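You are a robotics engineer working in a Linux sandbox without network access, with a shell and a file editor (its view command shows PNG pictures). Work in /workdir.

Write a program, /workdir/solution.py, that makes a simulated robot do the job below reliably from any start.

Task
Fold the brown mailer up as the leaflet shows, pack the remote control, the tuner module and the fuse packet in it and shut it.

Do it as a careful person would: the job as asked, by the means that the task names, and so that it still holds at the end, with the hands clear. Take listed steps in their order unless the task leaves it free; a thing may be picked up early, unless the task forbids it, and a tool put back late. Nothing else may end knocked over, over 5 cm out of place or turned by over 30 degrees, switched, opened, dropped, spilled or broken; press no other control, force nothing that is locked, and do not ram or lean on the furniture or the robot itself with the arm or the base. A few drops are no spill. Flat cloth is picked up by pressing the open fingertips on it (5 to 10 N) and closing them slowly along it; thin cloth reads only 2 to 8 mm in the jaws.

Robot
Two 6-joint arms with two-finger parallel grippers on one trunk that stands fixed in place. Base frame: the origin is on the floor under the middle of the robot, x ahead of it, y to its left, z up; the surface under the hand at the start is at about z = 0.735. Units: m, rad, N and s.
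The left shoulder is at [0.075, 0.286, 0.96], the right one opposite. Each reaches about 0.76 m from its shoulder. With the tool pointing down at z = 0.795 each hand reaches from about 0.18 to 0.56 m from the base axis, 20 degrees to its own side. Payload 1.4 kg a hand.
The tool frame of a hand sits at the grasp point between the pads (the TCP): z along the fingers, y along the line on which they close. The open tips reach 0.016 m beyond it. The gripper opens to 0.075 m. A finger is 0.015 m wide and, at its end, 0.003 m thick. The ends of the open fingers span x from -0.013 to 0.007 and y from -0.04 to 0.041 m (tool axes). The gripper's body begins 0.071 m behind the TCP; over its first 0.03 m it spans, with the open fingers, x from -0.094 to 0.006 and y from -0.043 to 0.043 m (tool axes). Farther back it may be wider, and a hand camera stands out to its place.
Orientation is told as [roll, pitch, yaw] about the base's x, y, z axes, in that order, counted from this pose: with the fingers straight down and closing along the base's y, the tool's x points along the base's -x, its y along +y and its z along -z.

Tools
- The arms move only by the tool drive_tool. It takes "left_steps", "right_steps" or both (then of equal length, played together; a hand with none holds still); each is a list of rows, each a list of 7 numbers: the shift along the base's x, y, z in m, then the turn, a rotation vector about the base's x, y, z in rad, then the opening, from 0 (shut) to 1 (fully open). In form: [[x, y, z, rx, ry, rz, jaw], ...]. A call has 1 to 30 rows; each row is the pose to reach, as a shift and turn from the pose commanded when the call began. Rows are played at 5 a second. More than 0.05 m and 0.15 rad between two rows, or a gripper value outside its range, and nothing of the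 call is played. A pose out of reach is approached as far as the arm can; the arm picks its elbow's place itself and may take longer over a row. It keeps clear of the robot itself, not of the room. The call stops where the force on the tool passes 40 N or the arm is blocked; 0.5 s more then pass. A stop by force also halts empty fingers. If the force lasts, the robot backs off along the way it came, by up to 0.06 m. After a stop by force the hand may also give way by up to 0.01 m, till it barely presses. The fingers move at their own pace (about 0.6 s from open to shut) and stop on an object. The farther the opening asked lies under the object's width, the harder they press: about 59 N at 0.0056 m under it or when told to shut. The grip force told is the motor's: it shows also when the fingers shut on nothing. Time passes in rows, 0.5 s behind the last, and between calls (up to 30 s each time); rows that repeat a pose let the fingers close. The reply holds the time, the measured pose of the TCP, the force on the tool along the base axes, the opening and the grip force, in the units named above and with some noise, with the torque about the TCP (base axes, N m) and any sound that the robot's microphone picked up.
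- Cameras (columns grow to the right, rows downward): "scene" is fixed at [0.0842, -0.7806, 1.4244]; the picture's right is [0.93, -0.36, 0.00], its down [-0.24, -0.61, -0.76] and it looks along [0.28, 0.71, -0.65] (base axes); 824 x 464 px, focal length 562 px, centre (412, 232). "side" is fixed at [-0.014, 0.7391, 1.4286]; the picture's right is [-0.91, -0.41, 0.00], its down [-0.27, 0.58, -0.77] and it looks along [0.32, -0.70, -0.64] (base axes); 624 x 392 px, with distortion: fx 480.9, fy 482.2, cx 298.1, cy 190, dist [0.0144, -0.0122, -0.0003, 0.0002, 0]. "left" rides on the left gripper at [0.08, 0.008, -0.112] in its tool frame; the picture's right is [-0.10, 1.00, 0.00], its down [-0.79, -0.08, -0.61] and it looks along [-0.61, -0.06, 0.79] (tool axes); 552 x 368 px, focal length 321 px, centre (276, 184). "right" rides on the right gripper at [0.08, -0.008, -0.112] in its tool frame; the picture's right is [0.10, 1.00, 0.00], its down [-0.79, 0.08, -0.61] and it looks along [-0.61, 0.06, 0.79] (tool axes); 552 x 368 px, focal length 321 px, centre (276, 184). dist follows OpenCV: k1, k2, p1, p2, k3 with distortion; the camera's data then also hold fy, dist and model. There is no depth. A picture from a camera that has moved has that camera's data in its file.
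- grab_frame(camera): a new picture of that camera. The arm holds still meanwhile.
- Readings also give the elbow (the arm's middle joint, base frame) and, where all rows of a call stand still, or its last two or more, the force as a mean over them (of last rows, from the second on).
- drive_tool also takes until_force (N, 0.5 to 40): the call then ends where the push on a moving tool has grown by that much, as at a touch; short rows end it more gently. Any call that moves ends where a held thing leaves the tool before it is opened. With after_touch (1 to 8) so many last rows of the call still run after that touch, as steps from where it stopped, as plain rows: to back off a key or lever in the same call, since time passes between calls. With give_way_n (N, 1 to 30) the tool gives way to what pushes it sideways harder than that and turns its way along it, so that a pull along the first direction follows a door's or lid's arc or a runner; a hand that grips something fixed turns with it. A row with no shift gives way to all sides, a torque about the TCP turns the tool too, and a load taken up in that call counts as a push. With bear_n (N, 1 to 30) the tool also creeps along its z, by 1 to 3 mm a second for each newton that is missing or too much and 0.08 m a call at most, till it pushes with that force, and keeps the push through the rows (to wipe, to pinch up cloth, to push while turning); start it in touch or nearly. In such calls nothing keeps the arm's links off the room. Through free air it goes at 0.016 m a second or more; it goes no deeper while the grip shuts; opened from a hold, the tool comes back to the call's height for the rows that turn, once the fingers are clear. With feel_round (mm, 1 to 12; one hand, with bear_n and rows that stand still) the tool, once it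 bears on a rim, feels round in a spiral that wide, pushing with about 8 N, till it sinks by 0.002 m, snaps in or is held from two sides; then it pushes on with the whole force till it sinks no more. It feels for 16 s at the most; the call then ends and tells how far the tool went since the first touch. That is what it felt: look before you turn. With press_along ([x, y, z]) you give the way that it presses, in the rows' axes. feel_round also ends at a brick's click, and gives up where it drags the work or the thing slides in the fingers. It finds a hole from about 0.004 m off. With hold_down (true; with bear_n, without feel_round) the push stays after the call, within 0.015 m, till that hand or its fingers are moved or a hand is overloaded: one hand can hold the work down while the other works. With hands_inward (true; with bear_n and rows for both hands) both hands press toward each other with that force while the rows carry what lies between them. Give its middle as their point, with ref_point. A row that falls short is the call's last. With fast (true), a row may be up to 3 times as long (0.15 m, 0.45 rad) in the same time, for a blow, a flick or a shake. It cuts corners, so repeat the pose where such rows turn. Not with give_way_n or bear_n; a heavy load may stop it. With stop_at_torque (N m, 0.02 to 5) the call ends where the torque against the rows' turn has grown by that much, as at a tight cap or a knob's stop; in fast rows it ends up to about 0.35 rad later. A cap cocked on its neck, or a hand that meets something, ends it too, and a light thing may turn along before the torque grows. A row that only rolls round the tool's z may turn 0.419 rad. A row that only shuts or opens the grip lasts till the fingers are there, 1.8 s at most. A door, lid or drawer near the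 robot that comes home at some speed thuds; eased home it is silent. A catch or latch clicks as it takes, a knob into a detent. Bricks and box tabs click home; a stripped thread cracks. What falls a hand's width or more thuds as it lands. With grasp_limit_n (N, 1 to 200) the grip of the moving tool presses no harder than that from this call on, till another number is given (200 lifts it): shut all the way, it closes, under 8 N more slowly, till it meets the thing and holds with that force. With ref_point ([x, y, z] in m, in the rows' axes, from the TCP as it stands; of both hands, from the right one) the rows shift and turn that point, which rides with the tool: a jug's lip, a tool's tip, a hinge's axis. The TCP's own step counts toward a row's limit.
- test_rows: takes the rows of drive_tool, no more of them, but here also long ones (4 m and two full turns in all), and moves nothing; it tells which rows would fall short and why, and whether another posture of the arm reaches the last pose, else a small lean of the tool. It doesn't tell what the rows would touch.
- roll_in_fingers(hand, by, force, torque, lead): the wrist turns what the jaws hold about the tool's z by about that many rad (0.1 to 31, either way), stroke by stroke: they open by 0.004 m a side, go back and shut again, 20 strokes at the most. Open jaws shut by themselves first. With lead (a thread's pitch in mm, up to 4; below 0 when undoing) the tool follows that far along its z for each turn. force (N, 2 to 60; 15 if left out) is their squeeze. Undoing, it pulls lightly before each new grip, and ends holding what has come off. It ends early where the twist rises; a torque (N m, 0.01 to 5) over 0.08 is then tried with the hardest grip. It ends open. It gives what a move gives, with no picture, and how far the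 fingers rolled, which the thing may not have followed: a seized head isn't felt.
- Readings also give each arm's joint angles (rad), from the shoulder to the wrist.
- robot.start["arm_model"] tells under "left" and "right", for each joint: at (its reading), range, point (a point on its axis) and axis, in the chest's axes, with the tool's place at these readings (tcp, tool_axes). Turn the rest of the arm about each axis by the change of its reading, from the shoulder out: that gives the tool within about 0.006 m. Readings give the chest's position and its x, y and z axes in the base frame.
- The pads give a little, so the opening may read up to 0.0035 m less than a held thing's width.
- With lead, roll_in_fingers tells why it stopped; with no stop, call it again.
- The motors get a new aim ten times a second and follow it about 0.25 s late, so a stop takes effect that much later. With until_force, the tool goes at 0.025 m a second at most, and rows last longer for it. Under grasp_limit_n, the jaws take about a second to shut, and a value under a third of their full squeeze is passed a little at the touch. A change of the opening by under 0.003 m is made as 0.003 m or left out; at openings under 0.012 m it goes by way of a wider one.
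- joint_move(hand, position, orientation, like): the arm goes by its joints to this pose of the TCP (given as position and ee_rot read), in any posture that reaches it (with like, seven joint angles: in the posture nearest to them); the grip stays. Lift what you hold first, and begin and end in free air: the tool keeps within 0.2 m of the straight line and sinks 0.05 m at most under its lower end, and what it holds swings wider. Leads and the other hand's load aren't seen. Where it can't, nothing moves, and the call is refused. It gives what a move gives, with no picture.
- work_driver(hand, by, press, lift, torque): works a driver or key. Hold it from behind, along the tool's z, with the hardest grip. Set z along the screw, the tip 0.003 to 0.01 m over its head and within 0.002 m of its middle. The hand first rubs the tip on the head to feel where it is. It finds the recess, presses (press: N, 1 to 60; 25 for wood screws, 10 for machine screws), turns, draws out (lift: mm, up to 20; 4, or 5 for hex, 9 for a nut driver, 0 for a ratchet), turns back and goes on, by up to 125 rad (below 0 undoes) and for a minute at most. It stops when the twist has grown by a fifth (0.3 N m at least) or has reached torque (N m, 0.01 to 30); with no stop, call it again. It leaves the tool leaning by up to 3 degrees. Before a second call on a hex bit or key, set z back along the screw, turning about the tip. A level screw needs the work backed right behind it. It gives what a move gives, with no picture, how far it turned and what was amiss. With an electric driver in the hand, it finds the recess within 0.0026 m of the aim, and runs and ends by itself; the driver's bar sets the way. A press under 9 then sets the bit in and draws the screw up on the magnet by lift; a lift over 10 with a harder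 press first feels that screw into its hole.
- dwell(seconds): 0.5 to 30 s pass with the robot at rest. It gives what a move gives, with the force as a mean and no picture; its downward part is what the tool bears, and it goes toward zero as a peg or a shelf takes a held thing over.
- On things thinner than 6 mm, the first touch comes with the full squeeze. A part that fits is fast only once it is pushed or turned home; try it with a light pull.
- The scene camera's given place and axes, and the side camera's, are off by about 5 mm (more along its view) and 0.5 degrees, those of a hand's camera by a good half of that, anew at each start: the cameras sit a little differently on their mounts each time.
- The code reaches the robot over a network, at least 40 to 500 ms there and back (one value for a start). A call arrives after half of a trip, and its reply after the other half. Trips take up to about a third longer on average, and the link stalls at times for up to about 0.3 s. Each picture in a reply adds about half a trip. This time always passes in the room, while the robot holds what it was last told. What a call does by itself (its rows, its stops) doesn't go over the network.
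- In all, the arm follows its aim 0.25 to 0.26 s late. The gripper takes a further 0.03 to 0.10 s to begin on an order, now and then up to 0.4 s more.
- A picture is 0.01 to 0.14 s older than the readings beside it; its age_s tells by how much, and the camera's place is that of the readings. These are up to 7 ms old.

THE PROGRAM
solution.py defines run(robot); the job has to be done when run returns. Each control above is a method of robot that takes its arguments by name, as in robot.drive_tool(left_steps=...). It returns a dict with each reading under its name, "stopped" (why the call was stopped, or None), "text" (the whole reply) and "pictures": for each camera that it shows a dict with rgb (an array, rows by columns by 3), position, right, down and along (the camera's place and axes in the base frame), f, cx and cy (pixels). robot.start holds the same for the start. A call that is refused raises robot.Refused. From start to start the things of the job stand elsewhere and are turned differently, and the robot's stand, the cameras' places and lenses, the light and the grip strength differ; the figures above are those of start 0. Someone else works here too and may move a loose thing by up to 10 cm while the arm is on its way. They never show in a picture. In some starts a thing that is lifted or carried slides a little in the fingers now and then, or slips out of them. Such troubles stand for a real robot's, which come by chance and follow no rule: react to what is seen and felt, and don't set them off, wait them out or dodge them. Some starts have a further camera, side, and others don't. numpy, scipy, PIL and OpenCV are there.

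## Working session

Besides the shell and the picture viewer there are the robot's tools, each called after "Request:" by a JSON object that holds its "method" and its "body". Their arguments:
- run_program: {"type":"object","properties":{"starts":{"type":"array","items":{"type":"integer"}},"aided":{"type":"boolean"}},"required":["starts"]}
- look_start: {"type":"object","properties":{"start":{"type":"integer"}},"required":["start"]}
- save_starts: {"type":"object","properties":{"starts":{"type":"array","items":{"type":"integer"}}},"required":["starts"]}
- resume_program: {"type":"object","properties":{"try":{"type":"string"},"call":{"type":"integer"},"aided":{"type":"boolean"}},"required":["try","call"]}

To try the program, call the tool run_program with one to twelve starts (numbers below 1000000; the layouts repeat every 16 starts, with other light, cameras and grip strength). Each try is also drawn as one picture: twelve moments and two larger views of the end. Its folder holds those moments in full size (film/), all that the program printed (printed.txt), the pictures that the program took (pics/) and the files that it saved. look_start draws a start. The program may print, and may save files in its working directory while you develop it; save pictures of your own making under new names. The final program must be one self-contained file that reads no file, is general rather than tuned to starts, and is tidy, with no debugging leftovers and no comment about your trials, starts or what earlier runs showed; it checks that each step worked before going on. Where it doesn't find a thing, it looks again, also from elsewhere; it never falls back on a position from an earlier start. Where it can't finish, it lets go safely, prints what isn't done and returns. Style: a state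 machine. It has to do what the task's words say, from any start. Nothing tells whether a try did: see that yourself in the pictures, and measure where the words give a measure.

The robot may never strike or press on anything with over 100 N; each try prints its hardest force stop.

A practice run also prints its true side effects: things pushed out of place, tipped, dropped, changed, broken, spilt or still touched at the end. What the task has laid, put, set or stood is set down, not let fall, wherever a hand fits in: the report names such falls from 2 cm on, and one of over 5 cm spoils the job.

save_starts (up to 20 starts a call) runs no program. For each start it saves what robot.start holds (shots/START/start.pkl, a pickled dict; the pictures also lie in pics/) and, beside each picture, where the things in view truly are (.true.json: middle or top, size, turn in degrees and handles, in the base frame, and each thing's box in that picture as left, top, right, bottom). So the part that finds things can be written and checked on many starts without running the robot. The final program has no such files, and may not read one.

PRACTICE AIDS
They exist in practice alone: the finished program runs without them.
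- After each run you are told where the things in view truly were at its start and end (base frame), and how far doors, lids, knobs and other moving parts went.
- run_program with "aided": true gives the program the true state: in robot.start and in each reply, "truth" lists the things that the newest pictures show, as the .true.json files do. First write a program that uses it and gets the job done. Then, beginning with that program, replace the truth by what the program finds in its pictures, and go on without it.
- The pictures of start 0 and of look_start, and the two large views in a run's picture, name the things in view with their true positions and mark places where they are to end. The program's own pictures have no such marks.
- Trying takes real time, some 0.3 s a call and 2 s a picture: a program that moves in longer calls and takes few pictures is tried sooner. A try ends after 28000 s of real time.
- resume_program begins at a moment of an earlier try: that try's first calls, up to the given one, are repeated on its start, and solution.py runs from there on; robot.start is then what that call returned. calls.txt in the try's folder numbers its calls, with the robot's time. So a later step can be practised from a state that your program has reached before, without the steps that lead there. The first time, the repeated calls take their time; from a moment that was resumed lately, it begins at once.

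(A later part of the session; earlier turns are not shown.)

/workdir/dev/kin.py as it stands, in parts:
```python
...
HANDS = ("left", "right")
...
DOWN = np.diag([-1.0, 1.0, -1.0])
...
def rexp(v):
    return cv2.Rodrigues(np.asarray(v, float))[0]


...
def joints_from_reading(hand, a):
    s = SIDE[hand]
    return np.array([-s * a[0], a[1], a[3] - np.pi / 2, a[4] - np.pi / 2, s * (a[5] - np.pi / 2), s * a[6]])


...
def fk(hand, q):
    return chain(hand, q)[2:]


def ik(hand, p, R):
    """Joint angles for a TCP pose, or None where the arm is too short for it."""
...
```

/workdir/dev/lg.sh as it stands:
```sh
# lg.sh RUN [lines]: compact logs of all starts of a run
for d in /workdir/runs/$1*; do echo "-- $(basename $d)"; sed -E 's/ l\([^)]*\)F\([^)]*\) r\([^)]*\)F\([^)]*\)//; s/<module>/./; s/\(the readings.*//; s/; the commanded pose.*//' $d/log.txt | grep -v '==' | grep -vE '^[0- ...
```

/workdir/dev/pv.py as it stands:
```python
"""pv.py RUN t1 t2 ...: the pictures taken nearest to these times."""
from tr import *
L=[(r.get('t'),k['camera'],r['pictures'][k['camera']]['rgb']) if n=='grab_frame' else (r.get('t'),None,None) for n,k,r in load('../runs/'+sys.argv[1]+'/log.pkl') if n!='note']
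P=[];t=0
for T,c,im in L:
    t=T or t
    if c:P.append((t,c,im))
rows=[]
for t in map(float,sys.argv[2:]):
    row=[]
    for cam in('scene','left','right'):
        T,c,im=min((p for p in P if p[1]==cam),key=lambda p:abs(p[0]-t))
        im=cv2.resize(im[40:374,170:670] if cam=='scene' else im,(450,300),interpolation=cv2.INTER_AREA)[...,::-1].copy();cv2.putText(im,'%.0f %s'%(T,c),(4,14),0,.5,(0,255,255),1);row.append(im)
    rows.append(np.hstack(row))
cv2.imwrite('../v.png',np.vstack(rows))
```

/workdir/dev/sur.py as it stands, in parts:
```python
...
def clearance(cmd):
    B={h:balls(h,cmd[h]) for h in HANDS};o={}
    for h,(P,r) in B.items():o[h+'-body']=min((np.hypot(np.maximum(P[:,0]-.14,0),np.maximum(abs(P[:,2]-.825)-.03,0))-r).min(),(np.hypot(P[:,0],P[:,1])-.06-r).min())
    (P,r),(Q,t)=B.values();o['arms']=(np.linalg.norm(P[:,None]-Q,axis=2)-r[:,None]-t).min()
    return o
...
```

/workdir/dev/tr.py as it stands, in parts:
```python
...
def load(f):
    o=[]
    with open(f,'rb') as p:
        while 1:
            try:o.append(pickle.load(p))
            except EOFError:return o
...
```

Request:
{"method": "run_program", "body": {"starts": [16,17,18,19,22,26,30,31], "aided": true}}

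```text
start 16: the program ran to its end; ended at 509 s after 285 calls; force stops 0; side effects: none; picture: runs/031_start16/film.png
truly, at the start (base frame, m): brown mailer middle [0.317, -0.02, 0.747], turned -90.0 degrees; remote control middle [0.418, 0.393, 0.754], turned 67.0 degrees; brown mailer inside top [0.321, -0.02, 0.749], turned -90.0 degrees; tuner module middle [0.506, -0.393, 0.754], turned 96.0 degrees; fuse packet middle [0.272, -0.408, 0.754], turned -114.0 degrees; brown mailer left outer wall middle [0.317, 0.114, 0.747], turned to 0.0 degrees (shut 90.0, open 0.0); brown mailer right wall top middle [0.317, -0.193, 0.747], turned to -0.0 degrees (shut 90.0, open 0.0); brown mailer right inner wall middle [0.317, -0.231, 0.747], turned to -0.0 degrees (shut 90.0, open 0.0); brown mailer right outer wall middle [0.317, -0.154, 0.747], turned to 0.0 degrees (shut 90.0, open 0.0); brown mailer left wall top middle [0.317, 0.153, 0.747], turned to -0.0 degrees (shut 90.0, open 0.0); brown mailer left back ear middle [0.408, 0.1, 0.747], turned to 0.0 degrees (shut 90.0, open 0.0); brown mailer right back ear middle [0.408, -0.14, 0.747], turned to 0.0 degrees (shut 90.0, open 0.0); brown mailer left inner wall middle [0.317, 0.191, 0.747], turned to -0.0 degrees (shut 90.0, open 0.0); brown mailer left front ear middle [0.226, 0.1, 0.747], turned to -0.0 degrees (shut 90.0, open 0.0); brown mailer right front ear middle [0.226, -0.14, 0.747], turned to -0.0 degrees (shut 90.0, open 0.0); brown mailer back wall middle [0.409, -0.02, 0.747], turned to -0.0 degrees (shut 90.0, open 0.0)
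truly, at the end (base frame, m): brown mailer middle [0.401, -0.018, 0.747], turned -89.0 degrees; remote control middle [0.415, -0.01, 0.757], turned 0.0 degrees; tuner module middle [0.405, -0.021, 0.773], turned -178.0 degrees; fuse packet middle [0.411, -0.024, 0.789], turned 3.0 degrees; brown mailer right lid wing middle [0.435, -0.104, 0.874], turned to 91.0 degrees (shut 90.0, open 0.0); brown mailer left lid wing middle [0.432, 0.069, 0.874], turned to 91.8 degrees (shut 90.0, open 0.0); brown mailer left wall top middle [0.399, 0.077, 0.818], turned to 90.5 degrees (shut 90.0, open 0.0); brown mailer right wall top middle [0.403, -0.113, 0.819], turned to 89.0 degrees (shut 90.0, open 0.0); brown mailer left outer wall middle [0.399, 0.081, 0.783], turned to 89.6 degrees (shut 90.0, open 0.0); brown mailer right outer wall middle [0.403, -0.116, 0.783], turned to 89.6 degrees (shut 90.0, open 0.0); brown mailer left inner wall middle [0.399, 0.073, 0.783], turned to 88.9 degrees (shut 90.0, open 0.0); brown mailer right inner wall middle [0.403, -0.109, 0.784], turned to 90.5 degrees (shut 90.0, open 0.0); brown mailer left back ear middle [0.431, 0.078, 0.782], turned to 89.5 degrees (shut 90.0, open 0.0); brown mailer tuck flap middle [0.444, -0.017, 0.955], turned to 33.7 degrees (shut 90.0, open 0.0); brown mailer lid middle [0.46, -0.017, 0.873], turned to -0.8 degrees (shut 90.0, open 0.0); brown mailer front wall middle [0.344, -0.019, 0.783], turned to 89.5 degrees (shut 90.0, open 0.0)
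truly, parts that move: brown mailer left outer wall turns from 90 (shut) to 0 (open) degrees: 0 at the start, 0 to 90.4 on the way, 89.6 at the end; brown mailer right wall top turns from 90 (shut) to 0 (open) degrees: -0 at the start, -0 to 90.2 on the way, 89 at the end; brown mailer right inner wall turns from 90 (shut) to 0 (open) degrees: -0 at the start, -0 to 122.8 on the way, 90.5 at the end; brown mailer right outer wall turns from 90 (shut) to 0 (open) degrees: 0 at the start, -0.1 to 90.4 on the way, 89.6 at the end; brown mailer left wall top turns from 90 (shut) to 0 (open) degrees: -0 at the start, -0 to 91.4 on the way, 90.5 at the end; brown mailer left back ear turns from 90 (shut) to 0 (open) degrees: 0 at the start, 0 to 90.1 on the way, 89.5 at the end; brown mailer right back ear turns from 90 (shut) to 0 (open) degrees: 0 at the start, 0 to 90.5 on the way, 89.5 at the end; brown mailer left inner wall turns from 90 (shut) to 0 (open) degrees: -0 at the start, -0 to 122.9 on the way, 88.9 at the end

start 17: the program ran to its end; ended at 118 s after 66 calls; force stops 3, the hardest at 40 N; side effects: pk board is still touched; pk mailer back is still touched; pk mailer left back ear is still touched; picture: runs/031_start17/film.png
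truly, at the start (base frame, m): brown mailer middle [0.409, -0.105, 0.747], turned -90.0 degrees; remote control middle [0.395, 0.272, 0.754], turned 8.0 degrees; brown mailer inside top [0.413, -0.105, 0.749], turned -90.0 degrees; tuner module middle [0.574, -0.333, 0.754], turned -23.0 degrees; fuse packet middle [0.409, -0.456, 0.754], turned 109.0 degrees; brown mailer left front ear middle [0.319, 0.016, 0.747], turned to -0.0 degrees (shut 90.0, open 0.0); brown mailer front wall middle [0.317, -0.104, 0.747], turned to 0.0 degrees (shut 90.0, open 0.0); brown mailer left outer wall middle [0.409, 0.029, 0.747], turned to 0.0 degrees (shut 90.0, open 0.0); brown mailer left wall top middle [0.409, 0.068, 0.747], turned to -0.0 degrees (shut 90.0, open 0.0); brown mailer left inner wall middle [0.41, 0.106, 0.747], turned to -0.0 degrees (shut 90.0, open 0.0); brown mailer right front ear middle [0.318, -0.224, 0.747], turned to -0.0 degrees (shut 90.0, open 0.0); brown mailer right outer wall middle [0.408, -0.239, 0.747], turned to 0.0 degrees (shut 90.0, open 0.0); brown mailer left back ear middle [0.5, 0.015, 0.747], turned to 0.0 degrees (shut 90.0, open 0.0); brown mailer right wall top middle [0.408, -0.278, 0.747], turned to -0.0 degrees (shut 90.0, open 0.0); brown mailer right inner wall middle [0.408, -0.316, 0.747], turned to -0.0 degrees (shut 90.0, open 0.0); black work board middle [0.489, -0.105, 0.74], turned -90.0 degrees
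truly, at the end (base frame, m): brown mailer middle [0.383, -0.111, 0.747], turned -92.0 degrees; remote control middle [0.395, 0.272, 0.754], turned 8.0 degrees; brown mailer inside top [0.387, -0.111, 0.749], turned -92.0 degrees; tuner module middle [0.574, -0.333, 0.754], turned -23.0 degrees; fuse packet middle [0.409, -0.456, 0.754], turned 109.0 degrees; brown mailer left back ear middle [0.478, 0.005, 0.753], turned to 12.1 degrees (shut 90.0, open 0.0); brown mailer right back ear middle [0.47, -0.21, 0.773], turned to 87.6 degrees (shut 90.0, open 0.0); brown mailer back wall middle [0.475, -0.114, 0.747], turned to -0.0 degrees (shut 90.0, open 0.0); black work board middle [0.489, -0.105, 0.74], turned -90.0 degrees; brown mailer left wall top middle [0.39, 0.062, 0.748], turned to 0.1 degrees (shut 90.0, open 0.0); brown mailer left outer wall middle [0.388, 0.023, 0.748], turned to 0.3 degrees (shut 90.0, open 0.0); brown mailer left inner wall middle [0.391, 0.1, 0.748], turned to 0.1 degrees (shut 90.0, open 0.0); brown mailer right outer wall middle [0.378, -0.245, 0.747], turned to 0.0 degrees (shut 90.0, open 0.0); brown mailer left lid wing middle [0.569, -0.004, 0.748], turned to 0.3 degrees (shut 90.0, open 0.0); brown mailer right wall top middle [0.377, -0.283, 0.748], turned to 7.0 degrees (shut 90.0, open 0.0); brown mailer lid middle [0.565, -0.118, 0.747], turned to 0.0 degrees (shut 90.0, open 0.0)
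truly, parts that move: brown mailer left front ear turns from 90 (shut) to 0 (open) degrees: -0 at the start, -0 to -0 on the way, 0 at the end; brown mailer front wall turns from 90 (shut) to 0 (open) degrees: 0 at the start, 0 to 0 on the way, 0 at the end; brown mailer left outer wall turns from 90 (shut) to 0 (open) degrees: 0 at the start, 0 to 0.3 on the way, 0.3 at the end; brown mailer left wall top turns from 90 (shut) to 0 (open) degrees: -0 at the start, -0 to 0.1 on the way, 0.1 at the end; brown mailer left inner wall turns from 90 (shut) to 0 (open) degrees: -0 at the start, -0 to 0.1 on the way, 0.1 at the end; brown mailer right front ear turns from 90 (shut) to 0 (open) degrees: -0 at the start, -0 to -0 on the way, 0 at the end; brown mailer right outer wall turns from 90 (shut) to 0 (open) degrees: 0 at the start, 0 to 0 on the way, 0 at the end; brown mailer left back ear turns from 90 (shut) to 0 (open) degrees: 0 at the start, 0 to 25.2 on the way, 12.1 at the end

start 18: the program ran to its end; ended at 284 s after 190 calls; force stops 0; side effects: pk mailer right back ear is still touched; pk mailer left back ear is still touched; pk mailer left front ear is still touched; picture: runs/031_start18/film.png
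truly, at the start (base frame, m): brown mailer middle [0.41, -0.087, 0.747], turned -89.0 degrees; remote control middle [0.469, 0.34, 0.754], turned -163.0 degrees; brown mailer inside top [0.414, -0.087, 0.749], turned -89.0 degrees; tuner module middle [0.599, -0.318, 0.754], turned 122.0 degrees; fuse packet middle [0.389, -0.507, 0.754], turned 56.0 degrees; brown mailer left front ear middle [0.318, 0.032, 0.747], turned to -0.0 degrees (shut 90.0, open 0.0); brown mailer front wall middle [0.318, -0.088, 0.747], turned to 0.0 degrees (shut 90.0, open 0.0); brown mailer left outer wall middle [0.409, 0.047, 0.747], turned to 0.0 degrees (shut 90.0, open 0.0); brown mailer left wall top middle [0.408, 0.086, 0.747], turned to -0.0 degrees (shut 90.0, open 0.0); brown mailer left inner wall middle [0.408, 0.124, 0.747], turned to -0.0 degrees (shut 90.0, open 0.0); brown mailer left back ear middle [0.499, 0.034, 0.747], turned to 0.0 degrees (shut 90.0, open 0.0); brown mailer right front ear middle [0.321, -0.208, 0.747], turned to -0.0 degrees (shut 90.0, open 0.0); black work board middle [0.49, -0.086, 0.74], turned -89.0 degrees; brown mailer back wall middle [0.502, -0.086, 0.747], turned to -0.0 degrees (shut 90.0, open 0.0); brown mailer right inner wall middle [0.413, -0.298, 0.747], turned to -0.0 degrees (shut 90.0, open 0.0); brown mailer right outer wall middle [0.412, -0.221, 0.747], turned to 0.0 degrees (shut 90.0, open 0.0)
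truly, at the end (base frame, m): brown mailer middle [0.404, -0.075, 0.747], turned -88.0 degrees; remote control middle [0.469, 0.34, 0.754], turned -163.0 degrees; tuner module middle [0.599, -0.318, 0.754], turned 122.0 degrees; fuse packet middle [0.389, -0.507, 0.754], turned 56.0 degrees; brown mailer left back ear middle [0.434, 0.022, 0.782], turned to 87.0 degrees (shut 90.0, open 0.0); brown mailer right back ear middle [0.439, -0.17, 0.782], turned to 87.2 degrees (shut 90.0, open 0.0); brown mailer left outer wall middle [0.4, 0.059, 0.747], turned to 0.0 degrees (shut 90.0, open 0.0); brown mailer right outer wall middle [0.408, -0.209, 0.748], turned to 0.5 degrees (shut 90.0, open 0.0); brown mailer right front ear middle [0.364, -0.169, 0.788], turned to 93.9 degrees (shut 90.0, open 0.0); brown mailer left front ear middle [0.356, 0.007, 0.787], turned to 118.0 degrees (shut 90.0, open 0.0); brown mailer left wall top middle [0.399, 0.098, 0.748], turned to 5.4 degrees (shut 90.0, open 0.0); brown mailer right wall top middle [0.409, -0.248, 0.749], turned to 5.9 degrees (shut 90.0, open 0.0); brown mailer right lid wing middle [0.469, -0.187, 0.873], turned to 0.1 degrees (shut 90.0, open 0.0); brown mailer left lid wing middle [0.462, 0.04, 0.873], turned to 0.1 degrees (shut 90.0, open 0.0); brown mailer back wall middle [0.462, -0.073, 0.783], turned to 87.8 degrees (shut 90.0, open 0.0); brown mailer left inner wall middle [0.398, 0.132, 0.765], turned to 23.4 degrees (shut 90.0, open 0.0)
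truly, parts that move: brown mailer left front ear turns from 90 (shut) to 0 (open) degrees: -0 at the start, -1.4 to 172 on the way, 118 at the end; brown mailer front wall turns from 90 (shut) to 0 (open) degrees: 0 at the start, 0 to 135 on the way, 72.5 at the end; brown mailer left outer wall turns from 90 (shut) to 0 (open) degrees: 0 at the start, -0.4 to 1.2 on the way, 0 at the end; brown mailer left wall top turns from 90 (shut) to 0 (open) degrees: -0 at the start, -0 to 19.1 on the way, 5.4 at the end; brown mailer left inner wall turns from 90 (shut) to 0 (open) degrees: -0 at the start, -0 to 30 on the way, 23.4 at the end; brown mailer left back ear turns from 90 (shut) to 0 (open) degrees: 0 at the start, 0 to 89.4 on the way, 87 at the end; brown mailer right front ear turns from 90 (shut) to 0 (open) degrees: -0 at the start, -1.4 to 172 on the way, 93.9 at the end; brown mailer back wall turns from 90 (shut) to 0 (open) degrees: -0 at the start, -0.2 to 87.8 on the way, 87.8 at the end

start 19: the program ran to its end; ended at 323 s after 210 calls; force stops 4, the hardest at 40 N; side effects: pk mailer right front ear is still touched; picture: runs/031_start19/film.png
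truly, at the start (base frame, m): brown mailer middle [0.362, 0.1, 0.747], turned -90.0 degrees; remote control middle [0.403, 0.491, 0.754], turned 94.0 degrees; brown mailer inside top [0.366, 0.1, 0.749], turned -90.0 degrees; tuner module middle [0.561, -0.256, 0.754], turned 95.0 degrees; fuse packet middle [0.282, -0.236, 0.754], turned 47.0 degrees; brown mailer right inner wall middle [0.362, -0.111, 0.747], turned to -0.0 degrees (shut 90.0, open 0.0); brown mailer right wall top middle [0.362, -0.073, 0.747], turned to -0.0 degrees (shut 90.0, open 0.0); brown mailer right outer wall middle [0.362, -0.034, 0.747], turned to 0.0 degrees (shut 90.0, open 0.0); brown mailer right front ear middle [0.271, -0.02, 0.747], turned to -0.0 degrees (shut 90.0, open 0.0); brown mailer left outer wall middle [0.362, 0.234, 0.747], turned to 0.0 degrees (shut 90.0, open 0.0); brown mailer left front ear middle [0.271, 0.22, 0.747], turned to -0.0 degrees (shut 90.0, open 0.0); brown mailer left wall top middle [0.362, 0.273, 0.747], turned to -0.0 degrees (shut 90.0, open 0.0); brown mailer left inner wall middle [0.362, 0.311, 0.747], turned to -0.0 degrees (shut 90.0, open 0.0); brown mailer right back ear middle [0.453, -0.02, 0.747], turned to 0.0 degrees (shut 90.0, open 0.0); brown mailer left back ear middle [0.453, 0.22, 0.747], turned to 0.0 degrees (shut 90.0, open 0.0); brown mailer front wall middle [0.27, 0.1, 0.747], turned to 0.0 degrees (shut 90.0, open 0.0)
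truly, at the end (base frame, m): brown mailer middle [0.395, 0.153, 0.748], turned -95.0 degrees; remote control middle [0.403, 0.491, 0.754], turned 94.0 degrees; brown mailer inside top [0.399, 0.152, 0.749], turned -95.0 degrees; tuner module middle [0.561, -0.256, 0.754], turned 95.0 degrees; fuse packet middle [0.282, -0.236, 0.754], turned 47.0 degrees; brown mailer right front ear middle [0.357, 0.061, 0.78], turned to 90.5 degrees (shut 90.0, open 0.0); brown mailer right outer wall middle [0.383, 0.019, 0.748], turned to 0.9 degrees (shut 90.0, open 0.0); black work board middle [0.442, 0.1, 0.74], turned -90.0 degrees; brown mailer right wall top middle [0.38, -0.02, 0.748], turned to 3.7 degrees (shut 90.0, open 0.0); brown mailer left inner wall middle [0.411, 0.333, 0.822], turned to 15.1 degrees (shut 90.0, open 0.0); brown mailer right back ear middle [0.473, 0.025, 0.757], turned to 3.0 degrees (shut 90.0, open 0.0); brown mailer front wall middle [0.34, 0.157, 0.783], turned to 92.4 degrees (shut 90.0, open 0.0); brown mailer right inner wall middle [0.377, -0.054, 0.765], turned to 23.1 degrees (shut 90.0, open 0.0); brown mailer left wall top middle [0.409, 0.311, 0.792], turned to 4.1 degrees (shut 90.0, open 0.0); brown mailer back wall middle [0.486, 0.145, 0.757], turned to 14.6 degrees (shut 90.0, open 0.0); brown mailer left outer wall middle [0.406, 0.279, 0.769], turned to 35.8 degrees (shut 90.0, open 0.0)
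truly, parts that move: brown mailer right inner wall turns from 90 (shut) to 0 (open) degrees: -0 at the start, -0.1 to 37.5 on the way, 23.1 at the end; brown mailer right wall top turns from 90 (shut) to 0 (open) degrees: -0 at the start, -0.1 to 17 on the way, 3.7 at the end; brown mailer right outer wall turns from 90 (shut) to 0 (open) degrees: 0 at the start, 0 to 2.2 on the way, 0.9 at the end; brown mailer right front ear turns from 90 (shut) to 0 (open) degrees: -0 at the start, -0.9 to 90.5 on the way, 90.5 at the end; brown mailer left outer wall turns from 90 (shut) to 0 (open) degrees: 0 at the start, -0.5 to 35.8 on the way, 35.8 at the end; brown mailer left front ear turns from 90 (shut) to 0 (open) degrees: -0 at the start, -0.9 to 172 on the way, 88 at the end; brown mailer left wall top turns from 90 (shut) to 0 (open) degrees: -0 at the start, -0 to 20.5 on the way, 4.1 at the end; brown mailer left inner wall turns from 90 (shut) to 0 (open) degrees: -0 at the start, -0 to 39.8 on the way, 15.1 at the end

start 22: the program ran to its end; ended at 171 s after 128 calls; force stops 0; side effects: pk mailer is still touched; pk mailer back is still touched; picture: runs/031_start22/film.png
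truly, at the start (base frame, m): brown mailer middle [0.31, -0.045, 0.747], turned -91.0 degrees; remote control middle [0.323, 0.356, 0.754], turned -44.0 degrees; brown mailer inside top [0.314, -0.045, 0.749], turned -91.0 degrees; tuner module middle [0.469, -0.282, 0.754], turned -169.0 degrees; fuse packet middle [0.266, -0.371, 0.754], turned -103.0 degrees; brown mailer left outer wall middle [0.312, 0.089, 0.747], turned to 0.0 degrees (shut 90.0, open 0.0); brown mailer right inner wall middle [0.307, -0.256, 0.747], turned to -0.0 degrees (shut 90.0, open 0.0); brown mailer left wall top middle [0.313, 0.128, 0.747], turned to -0.0 degrees (shut 90.0, open 0.0); brown mailer right wall top middle [0.307, -0.218, 0.747], turned to -0.0 degrees (shut 90.0, open 0.0); brown mailer left inner wall middle [0.313, 0.166, 0.747], turned to -0.0 degrees (shut 90.0, open 0.0); brown mailer left back ear middle [0.402, 0.074, 0.747], turned to 0.0 degrees (shut 90.0, open 0.0); brown mailer right outer wall middle [0.308, -0.179, 0.747], turned to 0.0 degrees (shut 90.0, open 0.0); brown mailer left front ear middle [0.221, 0.077, 0.747], turned to -0.0 degrees (shut 90.0, open 0.0); brown mailer right front ear middle [0.217, -0.164, 0.747], turned to -0.0 degrees (shut 90.0, open 0.0); brown mailer right back ear middle [0.399, -0.167, 0.747], turned to 0.0 degrees (shut 90.0, open 0.0); brown mailer back wall middle [0.402, -0.046, 0.747], turned to -0.0 degrees (shut 90.0, open 0.0)
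truly, at the end (base frame, m): brown mailer middle [0.389, -0.045, 0.747], turned -108.0 degrees; remote control middle [0.323, 0.356, 0.754], turned -44.0 degrees; brown mailer inside top [0.393, -0.046, 0.749], turned -108.0 degrees; tuner module middle [0.44, -0.325, 0.754], turned -172.0 degrees; fuse packet middle [0.266, -0.371, 0.754], turned -103.0 degrees; brown mailer right back ear middle [0.443, -0.163, 0.775], turned to 89.7 degrees (shut 90.0, open 0.0); brown mailer back wall middle [0.476, -0.074, 0.75], turned to 4.6 degrees (shut 90.0, open 0.0); black work board middle [0.39, -0.046, 0.74], turned -91.0 degrees; brown mailer left front ear middle [0.341, 0.098, 0.748], turned to 0.1 degrees (shut 90.0, open 0.0); brown mailer front wall middle [0.302, -0.016, 0.748], turned to 0.6 degrees (shut 90.0, open 0.0); brown mailer right outer wall middle [0.347, -0.172, 0.747], turned to 0.0 degrees (shut 90.0, open 0.0); brown mailer left outer wall middle [0.431, 0.083, 0.747], turned to 0.1 degrees (shut 90.0, open 0.0); brown mailer right wall top middle [0.334, -0.209, 0.748], turned to 5.6 degrees (shut 90.0, open 0.0); brown mailer lid middle [0.561, -0.102, 0.764], turned to 6.5 degrees (shut 90.0, open 0.0); brown mailer right lid wing middle [0.525, -0.209, 0.764], turned to 0.0 degrees (shut 90.0, open 0.0); brown mailer left back ear middle [0.503, 0.018, 0.775], turned to 89.0 degrees (shut 90.0, open 0.0)
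truly, parts that move: brown mailer left outer wall turns from 90 (shut) to 0 (open) degrees: 0 at the start, 0 to 0.1 on the way, 0.1 at the end; brown mailer right inner wall turns from 90 (shut) to 0 (open) degrees: -0 at the start, -0 to 37.9 on the way, 20.7 at the end; brown mailer left wall top turns from 90 (shut) to 0 (open) degrees: -0 at the start, -0 to 19.5 on the way, 5.1 at the end; brown mailer right wall top turns from 90 (shut) to 0 (open) degrees: -0 at the start, -0 to 20.7 on the way, 5.6 at the end; brown mailer left inner wall turns from 90 (shut) to 0 (open) degrees: -0 at the start, -0 to 40.3 on the way, 21.9 at the end; brown mailer left back ear turns from 90 (shut) to 0 (open) degrees: 0 at the start, 0 to 89.4 on the way, 89 at the end; brown mailer right outer wall turns from 90 (shut) to 0 (open) degrees: 0 at the start, 0 to 0 on the way, 0 at the end; brown mailer left front ear turns from 90 (shut) to 0 (open) degrees: -0 at the start, -0 to 0.1 on the way, 0.1 at the end

start 26: the program ran to its end; ended at 576 s after 318 calls; force stops 0; side effects: none; picture: runs/031_start26/film.png
truly, at the start (base frame, m): brown mailer middle [0.461, -0.034, 0.747], turned -90.0 degrees; remote control middle [0.477, 0.343, 0.754], turned 27.0 degrees; brown mailer inside top [0.465, -0.034, 0.749], turned -90.0 degrees; tuner module middle [0.625, -0.382, 0.754], turned 97.0 degrees; fuse packet middle [0.419, -0.42, 0.754], turned -88.0 degrees; brown mailer left front ear middle [0.37, 0.086, 0.747], turned to -0.0 degrees (shut 90.0, open 0.0); brown mailer front wall middle [0.369, -0.034, 0.747], turned to 0.0 degrees (shut 90.0, open 0.0); brown mailer right front ear middle [0.37, -0.154, 0.747], turned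 to -0.0 degrees (shut 90.0, open 0.0); brown mailer left outer wall middle [0.461, 0.1, 0.747], turned to 0.0 degrees (shut 90.0, open 0.0); brown mailer left wall top middle [0.461, 0.139, 0.747], turned to -0.0 degrees (shut 90.0, open 0.0); brown mailer right outer wall middle [0.461, -0.168, 0.747], turned to 0.0 degrees (shut 90.0, open 0.0); brown mailer right wall top middle [0.461, -0.207, 0.747], turned to -0.0 degrees (shut 90.0, open 0.0); brown mailer left inner wall middle [0.461, 0.177, 0.747], turned to -0.0 degrees (shut 90.0, open 0.0); brown mailer right inner wall middle [0.461, -0.245, 0.747], turned to -0.0 degrees (shut 90.0, open 0.0); brown mailer left back ear middle [0.551, 0.086, 0.747], turned to 0.0 degrees (shut 90.0, open 0.0); black work board middle [0.541, -0.034, 0.74], turned -90.0 degrees
truly, at the end (base frame, m): brown mailer right wall top middle [0.402, -0.115, 0.819], turned to 88.7 degrees (shut 90.0, open 0.0); brown mailer left wall top middle [0.407, 0.075, 0.819], turned to 87.5 degrees (shut 90.0, open 0.0); brown mailer right outer wall middle [0.402, -0.119, 0.783], turned to 89.6 degrees (shut 90.0, open 0.0); brown mailer right lid wing middle [0.404, -0.106, 0.79], turned to 92.1 degrees (shut 90.0, open 0.0); brown mailer right inner wall middle [0.402, -0.112, 0.784], turned to 90.7 degrees (shut 90.0, open 0.0); brown mailer left outer wall middle [0.407, 0.078, 0.783], turned to 89.6 degrees (shut 90.0, open 0.0); brown mailer left lid wing middle [0.409, 0.067, 0.79], turned to 89.7 degrees (shut 90.0, open 0.0); brown mailer left inner wall middle [0.407, 0.071, 0.784], turned to 91.9 degrees (shut 90.0, open 0.0); brown mailer lid middle [0.405, -0.02, 0.816], turned to 91.5 degrees (shut 90.0, open 0.0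); brown mailer front wall middle [0.347, -0.019, 0.783], turned to 89.4 degrees (shut 90.0, open 0.0); brown mailer tuck flap middle [0.35, -0.019, 0.782], turned to 88.1 degrees (shut 90.0, open 0.0); brown mailer back wall middle [0.46, -0.022, 0.783], turned to 90.9 degrees (shut 90.0, open 0.0); black work board middle [0.541, -0.034, 0.74], turned -90.0 degrees
truly, parts that move: brown mailer left front ear turns from 90 (shut) to 0 (open) degrees: -0 at the start, -2 to 171.2 on the way, 89.5 at the end; brown mailer front wall turns from 90 (shut) to 0 (open) degrees: 0 at the start, 0 to 135.7 on the way, 89.4 at the end; brown mailer right front ear turns from 90 (shut) to 0 (open) degrees: -0 at the start, -2 to 171.3 on the way, 89.5 at the end; brown mailer left outer wall turns from 90 (shut) to 0 (open) degrees: 0 at the start, 0 to 90.4 on the way, 89.6 at the end; brown mailer left wall top turns from 90 (shut) to 0 (open) degrees: -0 at the start, -0.1 to 91 on the way, 87.5 at the end; brown mailer right outer wall turns from 90 (shut) to 0 (open) degrees: 0 at the start, 0 to 90.4 on the way, 89.6 at the end; brown mailer right wall top turns from 90 (shut) to 0 (open) degrees: -0 at the start, -0 to 91 on the way, 88.7 at the end; brown mailer left inner wall turns from 90 (shut) to 0 (open) degrees: -0 at the start, -0 to 123.3 on the way, 91.9 at the end

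start 30: the program ran to its end; ended at 512 s after 339 calls; force stops 0; side effects: none; picture: runs/031_start30/film.png
truly, at the start (base frame, m): brown mailer middle [0.367, -0.07, 0.747], turned -90.0 degrees; remote control middle [0.37, 0.34, 0.754], turned 83.0 degrees; brown mailer inside top [0.371, -0.07, 0.749], turned -90.0 degrees; tuner module middle [0.579, -0.333, 0.754], turned -142.0 degrees; fuse packet middle [0.45, -0.409, 0.754], turned -147.0 degrees; brown mailer left front ear middle [0.276, 0.05, 0.747], turned to -0.0 degrees (shut 90.0, open 0.0); brown mailer left outer wall middle [0.367, 0.064, 0.747], turned to 0.0 degrees (shut 90.0, open 0.0); brown mailer left wall top middle [0.367, 0.103, 0.747], turned to -0.0 degrees (shut 90.0, open 0.0); brown mailer right outer wall middle [0.367, -0.204, 0.747], turned to 0.0 degrees (shut 90.0, open 0.0); brown mailer front wall middle [0.275, -0.07, 0.747], turned to 0.0 degrees (shut 90.0, open 0.0); brown mailer right wall top middle [0.367, -0.243, 0.747], turned to -0.0 degrees (shut 90.0, open 0.0); brown mailer right front ear middle [0.276, -0.19, 0.747], turned to -0.0 degrees (shut 90.0, open 0.0); brown mailer left inner wall middle [0.367, 0.141, 0.747], turned to -0.0 degrees (shut 90.0, open 0.0); brown mailer right inner wall middle [0.367, -0.281, 0.747], turned to -0.0 degrees (shut 90.0, open 0.0); brown mailer right back ear middle [0.458, -0.19, 0.747], turned to 0.0 degrees (shut 90.0, open 0.0); brown mailer left back ear middle [0.458, 0.05, 0.747], turned to 0.0 degrees (shut 90.0, open 0.0)
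truly, at the end (base frame, m): brown mailer middle [0.408, -0.028, 0.747], turned -90.0 degrees; remote control middle [0.416, -0.025, 0.757], turned 0.0 degrees; tuner module middle [0.407, -0.037, 0.773], turned 2.0 degrees; fuse packet middle [0.414, -0.037, 0.789], turned 1.0 degrees; brown mailer right lid wing middle [0.404, -0.116, 0.828], turned to 89.0 degrees (shut 90.0, open 0.0); brown mailer right wall top middle [0.408, -0.124, 0.819], turned to 87.8 degrees (shut 90.0, open 0.0); brown mailer left lid wing middle [0.402, 0.058, 0.828], turned to 91.0 degrees (shut 90.0, open 0.0); brown mailer left wall top middle [0.407, 0.067, 0.819], turned to 88.3 degrees (shut 90.0, open 0.0); brown mailer right outer wall middle [0.409, -0.127, 0.783], turned to 89.6 degrees (shut 90.0, open 0.0); brown mailer left outer wall middle [0.407, 0.07, 0.783], turned to 89.6 degrees (shut 90.0, open 0.0); brown mailer right inner wall middle [0.408, -0.12, 0.784], turned to 91.6 degrees (shut 90.0, open 0.0); brown mailer left inner wall middle [0.407, 0.063, 0.784], turned to 91.1 degrees (shut 90.0, open 0.0); brown mailer tuck flap middle [0.342, -0.029, 0.874], turned to 47.5 degrees (shut 90.0, open 0.0); brown mailer lid middle [0.418, -0.028, 0.85], turned to 54.0 degrees (shut 90.0, open 0.0); brown mailer front wall middle [0.352, -0.029, 0.783], turned to 91.0 degrees (shut 90.0, open 0.0); black work board middle [0.447, -0.07, 0.74], turned -90.0 degrees
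truly, parts that move: brown mailer left front ear turns from 90 (shut) to 0 (open) degrees: -0 at the start, -3.1 to 172 on the way, 89.5 at the end; brown mailer left outer wall turns from 90 (shut) to 0 (open) degrees: 0 at the start, 0 to 90.4 on the way, 89.6 at the end; brown mailer left wall top turns from 90 (shut) to 0 (open) degrees: -0 at the start, -0 to 91 on the way, 88.3 at the end; brown mailer right outer wall turns from 90 (shut) to 0 (open) degrees: 0 at the start, -0.3 to 90.4 on the way, 89.6 at the end; brown mailer front wall turns from 90 (shut) to 0 (open) degrees: 0 at the start, 0 to 136.3 on the way, 91 at the end; brown mailer right wall top turns from 90 (shut) to 0 (open) degrees: -0 at the start, -0 to 90.1 on the way, 87.8 at the end; brown mailer right front ear turns from 90 (shut) to 0 (open) degrees: -0 at the start, -3.1 to 172 on the way, 89.5 at the end; brown mailer left inner wall turns from 90 (shut) to 0 (open) degrees: -0 at the start, -0 to 123.5 on the way, 91.1 at the end

start 31: the program ran to its end; ended at 277 s after 186 calls; force stops 0; side effects: pk mailer right front ear is still touched; pk mailer right back ear is still touched; pk mailer left back ear is still touched; picture: runs/031_start31/film.png
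truly, at the start (base frame, m): brown mailer middle [0.412, 0.04, 0.747], turned -89.0 degrees; remote control middle [0.466, 0.417, 0.754], turned 109.0 degrees; brown mailer inside top [0.416, 0.04, 0.749], turned -89.0 degrees; tuner module middle [0.615, -0.301, 0.754], turned -157.0 degrees; fuse packet middle [0.444, -0.306, 0.754], turned -99.0 degrees; brown mailer left front ear middle [0.32, 0.159, 0.747], turned to -0.0 degrees (shut 90.0, open 0.0); brown mailer left outer wall middle [0.41, 0.174, 0.747], turned to 0.0 degrees (shut 90.0, open 0.0); brown mailer left wall top middle [0.41, 0.213, 0.747], turned to -0.0 degrees (shut 90.0, open 0.0); brown mailer left inner wall middle [0.409, 0.251, 0.747], turned to -0.0 degrees (shut 90.0, open 0.0); brown mailer front wall middle [0.32, 0.039, 0.747], turned to 0.0 degrees (shut 90.0, open 0.0); brown mailer left back ear middle [0.501, 0.161, 0.747], turned to 0.0 degrees (shut 90.0, open 0.0); black work board middle [0.492, 0.041, 0.74], turned -89.0 degrees; brown mailer back wall middle [0.504, 0.041, 0.747], turned to -0.0 degrees (shut 90.0, open 0.0); brown mailer left lid wing middle [0.592, 0.155, 0.747], turned to 0.0 degrees (shut 90.0, open 0.0); brown mailer right front ear middle [0.322, -0.081, 0.747], turned to -0.0 degrees (shut 90.0, open 0.0); brown mailer lid middle [0.594, 0.042, 0.747], turned to -0.0 degrees (shut 90.0, open 0.0)
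truly, at the end (base frame, m): brown mailer middle [0.412, 0.037, 0.747], turned -91.0 degrees; remote control middle [0.466, 0.417, 0.754], turned 109.0 degrees; brown mailer inside top [0.416, 0.037, 0.749], turned -91.0 degrees; tuner module middle [0.615, -0.301, 0.754], turned -157.0 degrees; fuse packet middle [0.445, -0.306, 0.754], turned -99.0 degrees; brown mailer left back ear middle [0.446, 0.132, 0.782], turned to 89.0 degrees (shut 90.0, open 0.0); brown mailer right back ear middle [0.442, -0.059, 0.782], turned to 88.1 degrees (shut 90.0, open 0.0); brown mailer right front ear middle [0.379, -0.057, 0.781], turned to 88.9 degrees (shut 90.0, open 0.0); brown mailer right outer wall middle [0.409, -0.097, 0.747], turned to 0.0 degrees (shut 90.0, open 0.0); brown mailer left front ear middle [0.382, 0.14, 0.781], turned to 72.8 degrees (shut 90.0, open 0.0); brown mailer left outer wall middle [0.415, 0.171, 0.748], turned to 0.2 degrees (shut 90.0, open 0.0); brown mailer right wall top middle [0.408, -0.135, 0.748], turned to 6.3 degrees (shut 90.0, open 0.0); brown mailer left lid wing middle [0.473, 0.149, 0.873], turned to -0.0 degrees (shut 90.0, open 0.0); brown mailer left wall top middle [0.415, 0.21, 0.748], turned to 5.0 degrees (shut 90.0, open 0.0); brown mailer back wall middle [0.469, 0.036, 0.783], turned to 88.9 degrees (shut 90.0, open 0.0); brown mailer right lid wing middle [0.468, -0.077, 0.873], turned to 0.2 degrees (shut 90.0, open 0.0)
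truly, parts that move: brown mailer left front ear turns from 90 (shut) to 0 (open) degrees: -0 at the start, -1.5 to 172 on the way, 72.8 at the end; brown mailer left outer wall turns from 90 (shut) to 0 (open) degrees: 0 at the start, 0 to 0.3 on the way, 0.2 at the end; brown mailer left wall top turns from 90 (shut) to 0 (open) degrees: -0 at the start, -0 to 18.5 on the way, 5 at the end; brown mailer left inner wall turns from 90 (shut) to 0 (open) degrees: -0 at the start, -0 to 35.8 on the way, 22.9 at the end; brown mailer front wall turns from 90 (shut) to 0 (open) degrees: 0 at the start, 0 to 135.2 on the way, 73 at the end; brown mailer left back ear turns from 90 (shut) to 0 (open) degrees: 0 at the start, 0 to 90.3 on the way, 89 at the end; brown mailer back wall turns from 90 (shut) to 0 (open) degrees: -0 at the start, -0.2 to 88.9 on the way, 88.9 at the end; brown mailer left lid wing turns from 90 (shut) to 0 (open) degrees: 0 at the start, 0 to 0.2 on the way, -0 at the end
```

```bash
cd /workdir/dev; sh lg.sh 031 | grep -vE 'back_ear|pry_side|offset' | awk '{ $1=$1; print }' | grep -vE '\) -?[0-9]+$' | sed -E 's/stopped in //; s/the held thing //; s/ hand//'
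```

```text
-- 031_start16
133 front_wall (368,-18,0) -3 front=4
142 front_wall (368,-18,0) -3 front=24
155 front_wall (368,-17,0) -3 front=76
165 . (368,-17,0) -3 front=87
178 front_ear (370,-16,0) -3 rfe=94
188 . (369,-12,1) -3 front=72
196 . (367,-12,0) -3 front=87
208 front_ear (369,-13,0) -4 lfe=94
218 . (368,-17,0) -3 rfe=74 front=76
244 raise_back (376,-16,0) 0 lbe=70 rbe=69 back=30
254 raise_back (404,-18,0) 1 lbe=86 rbe=89 back=90
266 span (402,-18,0) 2 lfe=88
274 . (400,-18,1) 1 lbe=89 rbe=85 front=84
289 lift_side (400,-18,1) 1 ro=56 rfe=83
299 ! row 8 (right): left the tool
303 roll_side (400,-17,0) 2 rt=54 ri=122 ro=90 rbe=90 rfe=90
308 ! row 22 (right): left the tool
315 ! heard: click, click
324 . (400,-17,0) 2 rt=90 ri=90 lfe=70 front=88
338 lift_side (399,-16,0) 2 lo=35 lfe=86
348 ! row 8 (left): left the tool
352 roll_side (400,-17,0) 2 lo=90 lt=55 li=122 lfe=90
358 ! row 22 (left): left the tool
365 ! heard: click, click
374 . (401,-17,0) 1 lt=91 li=88
464 crease_flap (398,-18,0) 2 flap=35
488 crease_wings (399,-19,0) 2 lw=51 rw=52
506 flatten_wings (401,-18,0) 1 lw=92 rw=91
506 TROUBLE Trouble('the right does not reach [ 0.481 -0.068 1.021]') ['tuck', 'go', 'move', 'stretch', 'joints']
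-- 031_start17
111 ! row 20 (left): the force on the tool passed its limit at 40 N
112 ! row 3 (left): the force on the tool passed its limit at 40 N
114 ! row 5 (left): the force on the tool passed its limit at 40 N
118 run (383,-111,0) -2 lbe=12
-- 031_start18
130 front_wall (383,-85,0) -2 front=9
138 front_wall (384,-85,0) -2 front=20
147 front_wall (384,-85,0) -2 front=28
158 front_wall (384,-85,0) -2 front=75
167 . (384,-85,0) -2 front=86
178 front_ear (389,-82,0) 0 rfe=94
187 . (388,-82,1) 0 front=70
194 . (389,-83,0) 1 front=86
204 front_ear (391,-84,0) 0 lfe=92
213 . (392,-86,1) 0 front=72
237 raise_back (387,-88,0) 1 lbe=68 back=23 rbe=70
255 raise_back (384,-86,0) 1 back=35
272 raise_back (387,-81,0) 0 back=42
279 ! row 5 (left): the arm was blocked
281 ! row 3 (left): the arm was blocked
282 ! row 3 (left): the arm was blocked
282 TROUBLE Trouble('a move was cut short') ['raise_back', 'go', 'move', 'play']
284 run (404,-75,0) 2 lfe=118 lbe=87 back=88 rbe=87
-- 031_start19
84 ! row 19 (right): the force on the tool passed its limit at 40 N
135 front_wall (367,105,0) 3 front=4
144 front_wall (367,104,0) 3 front=19
153 front_wall (367,104,0) 3 front=23
165 front_wall (367,104,0) 3 front=74
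176 . (367,104,0) 3 front=86
188 front_ear (369,103,0) 2 lfe=94
198 . (364,101,1) 1 front=73
206 . (363,99,0) 1 front=86
209 ! row 12 (right): the force on the tool passed its limit at 40 N
218 front_ear (362,100,0) 0 rfe=89
228 . (362,103,1) -1 lfe=84 front=74
253 raise_back (360,119,16) -9 lbe=72 back=18
272 raise_back (356,140,18) -13 rbe=5 lbe=74
282 raise_back (385,158,0) -10 lbe=94 back=45
294 span (393,152,0) -4 rfe=86 lbe=92
295 ! row 2 (left): the force on the tool passed its limit at 40 N
304 . (393,152,1) -4 lbe=88 front=92 back=14
311 ! row 30 (right): the force on the tool passed its limit at 40 N
319 lift_side (395,153,1) -5 rfe=90 lo=32 lfe=88 li=15
321 ! left out of reach, approached as far as the arm can: row 5 (row 5: joint 4 at its end (1 is at the shoulder); short by 0.012 m and 0.017 rad)
321 TROUBLE Trouble('a move was cut short') ['roll_side', 'go', 'move', 'play']
323 run (395,153,1) -5 lo=36
-- 031_start22
121 front_wall (366,-46,0) -6 lid=3
143 front_wall (378,-44,0) -12 back=3 lid=5
169 TROUBLE Trouble('the left does not reach [0.315 0.021 0.803]') ['pinch_front', 'go', 'move', 'stretch', 'joints']
-- 031_start26
140 front_wall (396,-33,0) -2 front=10
150 front_wall (396,-32,0) -2 front=28
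162 front_wall (396,-32,0) -2 front=76
174 . (396,-32,0) -2 front=86
181 ! row 30 (right): left the tool
187 front_ear (398,-31,0) -1 rfe=95
198 . (396,-30,0) -2 front=71
206 . (396,-29,0) -2 front=86
213 ! row 30 (left): left the tool
219 front_ear (397,-30,0) -2 lfe=95
230 . (395,-31,1) -2 front=75 rfe=76
257 raise_back (394,-30,1) 0 lbe=69 rbe=69 back=27
267 raise_back (411,-30,0) 0 lbe=87 rbe=87 back=89
274 span (411,-30,0) 0 lfe=100
280 span (410,-31,0) 0 lfe=88
289 . (411,-31,0) 0 front=91 rfe=59
304 lift_side (410,-31,1) 0 front=88 rfe=85 ro=51
314 ! row 8 (right): left the tool
319 roll_side (410,-31,0) 0 rfe=90 ro=90 rt=53 ri=122 rbe=90
330 ! heard: click, click
340 . (410,-31,0) 0 lfe=76 rt=91 ri=89
355 lift_side (409,-29,0) 0 lfe=85 lo=55
365 ! row 9 (left): left the tool
370 roll_side (409,-30,0) 0 lfe=90 lo=90 lt=53 li=122 lbe=90
375 ! row 22 (left): left the tool
382 ! heard: click, click
392 . (410,-31,0) 0 lt=90 li=89
496 crease_flap (404,-18,0) -1 lid=4 flap=35
520 crease_wings (402,-18,0) -1 lw=52 rw=51 lid=1
539 flatten_wings (404,-20,0) -2 lw=90 rw=92
548 tuck (404,-20,0) -2 lid=11 flap=124
554 tuck (404,-20,0) -2 lid=44
559 tuck (404,-20,0) -2 lt=88 li=92 lid=68
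567 tuck (404,-20,0) -2 lid=92 flap=88
-- 031_start30
103 front_wall (372,-68,0) -2 front=4
110 front_wall (372,-68,0) -3 front=22
118 front_wall (372,-68,0) -3 front=30
129 front_wall (372,-68,0) -3 front=76
139 . (372,-68,0) -3 front=86
149 front_ear (373,-67,0) -2 rfe=92
157 . (373,-67,1) -2 front=76
163 . (373,-66,0) -2 front=86
173 front_ear (373,-67,0) -2 lfe=92
182 . (373,-68,0) -1 front=74 rfe=83
205 raise_back (384,-67,2) 0 rbe=69 lbe=69 back=28
221 raise_back (381,-66,1) 0 back=42
229 raise_back (409,-66,0) 1 rbe=87 lbe=87 back=90
234 span (409,-67,0) 1 lfe=74 lbe=81
238 span (409,-66,0) 0 lfe=89 lbe=89
245 . (409,-67,0) 1 front=89 rfe=79 rbe=82
258 lift_side (408,-67,1) 0 ro=58 rfe=86
267 ! row 7 (right): left the tool
269 roll_side (408,-67,0) 0 ro=90 rt=51 rfe=90 ri=123 rbe=90
274 ! row 22 (right): left the tool
286 ! heard: click, click
294 . (408,-67,0) 0 lfe=82 rt=90 ri=90
307 lift_side (407,-66,0) 0 lo=50
316 ! row 8 (left): left the tool
318 roll_side (407,-66,0) 0 lfe=90 lo=90 lt=53 li=123
324 ! row 22 (left): left the tool
330 ! heard: click, click
338 . (408,-68,0) 0 lt=90 li=89
438 crease_flap (400,-31,0) 0 lid=4 flap=34
459 crease_wings (398,-31,0) 0 rw=50 lw=52 lid=-0
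475 flatten_wings (400,-29,0) -1 rw=89 lw=91
482 tuck (400,-29,0) -1 lid=27 flap=108
485 tuck (402,-29,0) 0 lid=62 flap=94
488 tuck (407,-29,0) 1 lid=77 flap=87
495 tuck (407,-29,0) 1 lid=87 flap=38
501 tuck (407,-29,0) 1 lid=53 flap=48
-- 031_start31
124 front_wall (391,38,0) 3 front=6
133 front_wall (392,38,0) 3 front=20
142 front_wall (392,38,0) 3 front=30
154 front_wall (392,38,0) 3 front=76
164 . (392,38,0) 3 front=86
175 front_ear (393,37,0) 2 lfe=92
184 . (393,35,0) 3 front=71
191 . (394,35,0) 2 front=86
198 ! row 30 (right): left the tool
203 front_ear (394,36,0) 3 rfe=96
212 . (394,38,0) 2 lfe=73 front=73
236 raise_back (392,37,0) 1 lbe=69 back=26 rbe=69
254 raise_back (395,37,0) 1 back=41
262 raise_back (416,36,0) 1 lbe=86 back=89 rbe=88
272 ! row 8 (right): the arm was blocked
273 ! row 3 (right): the arm was blocked
275 ! row 3 (right): the arm was blocked
275 TROUBLE Trouble('a move was cut short') ['span', 'go', 'move', 'play']
277 run (412,37,0) -1 lbe=89 rfe=89
```

```bash
cd /workdir/dev; cat > stops.py <<'EOF'
"""stops.py RUN...: command against place at each stop."""
from tr import *
from sur import clearance
np.set_printoptions(precision=2)
for d in sys.argv[1:]:
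  cmd={}
  for n,k,r in load('../runs/'+d+'/log.pkl'):
    if n=='joint_move':cmd[k['hand']]=(np.array(k['position']),Rot.from_euler('xyz',k['orientation']).as_matrix()@DOWN)
    if n=='drive_tool':
      q={h:joints_from_reading(h,r[h+'_joint angles']) for h in HANDS};s=r['stopped']
      i=int(re.search(r'row (\d+)',s+' row 1')[1])-1 if s else -1
      for h in HANDS:
        if h+'_steps' in k:x=k[h+'_steps'][min(i,len(k[h+'_steps'])-1)];cmd[h]=(cmd[h][0]+x[:3],rexp(x[3:6])@cmd[h][1])
      if s:
        h='left' if 'left hand' in s else 'right'
        if 'left the' not in s:print(d[4:],'%.0f'%r['t'],s[11:45],'dp',np.round((cmd[h][0]-fk(h,q[h])[0])*1e3),'dq',ik(h,*cmd[h])-q[h],'q',q[h],{a:round(b*1e3) for a,b in clearance(q).items()})
        cmd={h:fk(h,q[h]) for h in HANDS}
EOF
python3 stops.py 031_start17 031_start18 031_start19 031_start31; python3 pv.py 031_start18 272 284; cp ../v.png ../v1.png;  python3 pv.py 031_start31 268 277
```

```text
start17 111 row 20 (left hand): the force on t dp [ -4. -80. -10.] dq [-0.11  0.12 -0.05 -0.24 -0.08  0.08] q [-0.45  0.76  0.23 -1.54 -0.17  0.69] {'left-body': 164, 'right-body': 224, 'arms': 119}
start17 112 row 3 (left hand): the force on th dp [ -4. -78.  -8.] dq [-0.11  0.11 -0.05 -0.23 -0.09  0.08] q [-0.46  0.76  0.23 -1.55 -0.16  0.69] {'left-body': 164, 'right-body': 224, 'arms': 119}
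start17 114 row 5 (left hand): the force on th dp [ -9. -72. -15.] dq [-0.1   0.11 -0.04 -0.22 -0.08  0.08] q [-0.46  0.77  0.22 -1.54 -0.16  0.7 ] {'left-body': 164, 'right-body': 224, 'arms': 118}
start18 279 row 5 (left hand): the arm was blo dp [-49.  38. -40.] dq [-0.    0.05  0.03  0.17 -0.03 -0.  ] q [-0.76  0.71  0.35 -1.62  0.54  0.48] {'left-body': 108, 'right-body': 98, 'arms': 61}
start18 281 row 3 (left hand): the arm was blo dp [-49.  38. -40.] dq [-0.    0.05  0.03  0.17 -0.03 -0.  ] q [-0.76  0.71  0.35 -1.62  0.54  0.48] {'left-body': 108, 'right-body': 99, 'arms': 60}
start18 282 row 3 (left hand): the arm was blo dp [-49.  38. -40.] dq [-0.    0.05  0.03  0.17 -0.03 -0.  ] q [-0.76  0.71  0.35 -1.62  0.54  0.48] {'left-body': 108, 'right-body': 99, 'arms': 61}
start19 84 row 19 (right hand): the force on  dp [-3. 84. -6.] dq [ 0.12  0.12 -0.08 -0.19  0.1  -0.09] q [ 0.43  0.73  0.27 -1.5   0.23 -0.72] {'left-body': 205, 'right-body': 152, 'arms': 120}
start19 209 row 12 (right hand): the force on  dp [36. 14. 11.] dq [-0.08  0.04 -0.12  0.05  0.07  0.06] q [ 0.86  0.35  0.89 -1.74  0.2   0.75] {'left-body': 86, 'right-body': 47, 'arms': 105}
start19 295 row 2 (left hand): the force on th dp [17. -5. 14.] dq [-0.02 -0.01 -0.01 -0.06  0.03  0.02] q [-0.22  0.37  1.04 -2.18  0.15  0.08] {'left-body': 81, 'right-body': 68, 'arms': 41}
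start19 311 row 30 (right hand): the force on  dp [-57. -65. -80.] dq [-0.02  0.13  0.06  0.14  0.11  0.02] q [ 0.96  0.78  0.13 -1.37 -0.61 -0.89] {'left-body': 107, 'right-body': 69, 'arms': 153}
start31 272 row 8 (right hand): the arm was bl dp [-88. -61. -61.] dq [ 0.01  0.09  0.08  0.23  0.03 -0.03] q [ 0.69  0.62  0.5  -1.71 -0.45 -0.52] {'left-body': 116, 'right-body': 103, 'arms': 50}
start31 273 row 3 (right hand): the arm was bl dp [-88. -61. -61.] dq [ 0.01  0.09  0.08  0.23  0.03 -0.03] q [ 0.69  0.62  0.5  -1.71 -0.45 -0.53] {'left-body': 115, 'right-body': 103, 'arms': 47}
start31 275 row 3 (right hand): the arm was bl dp [-88. -61. -61.] dq [ 0.01  0.09  0.08  0.23  0.03 -0.03] q [ 0.69  0.62  0.5  -1.71 -0.45 -0.53] {'left-body': 115, 'right-body': 103, 'arms': 48}
```

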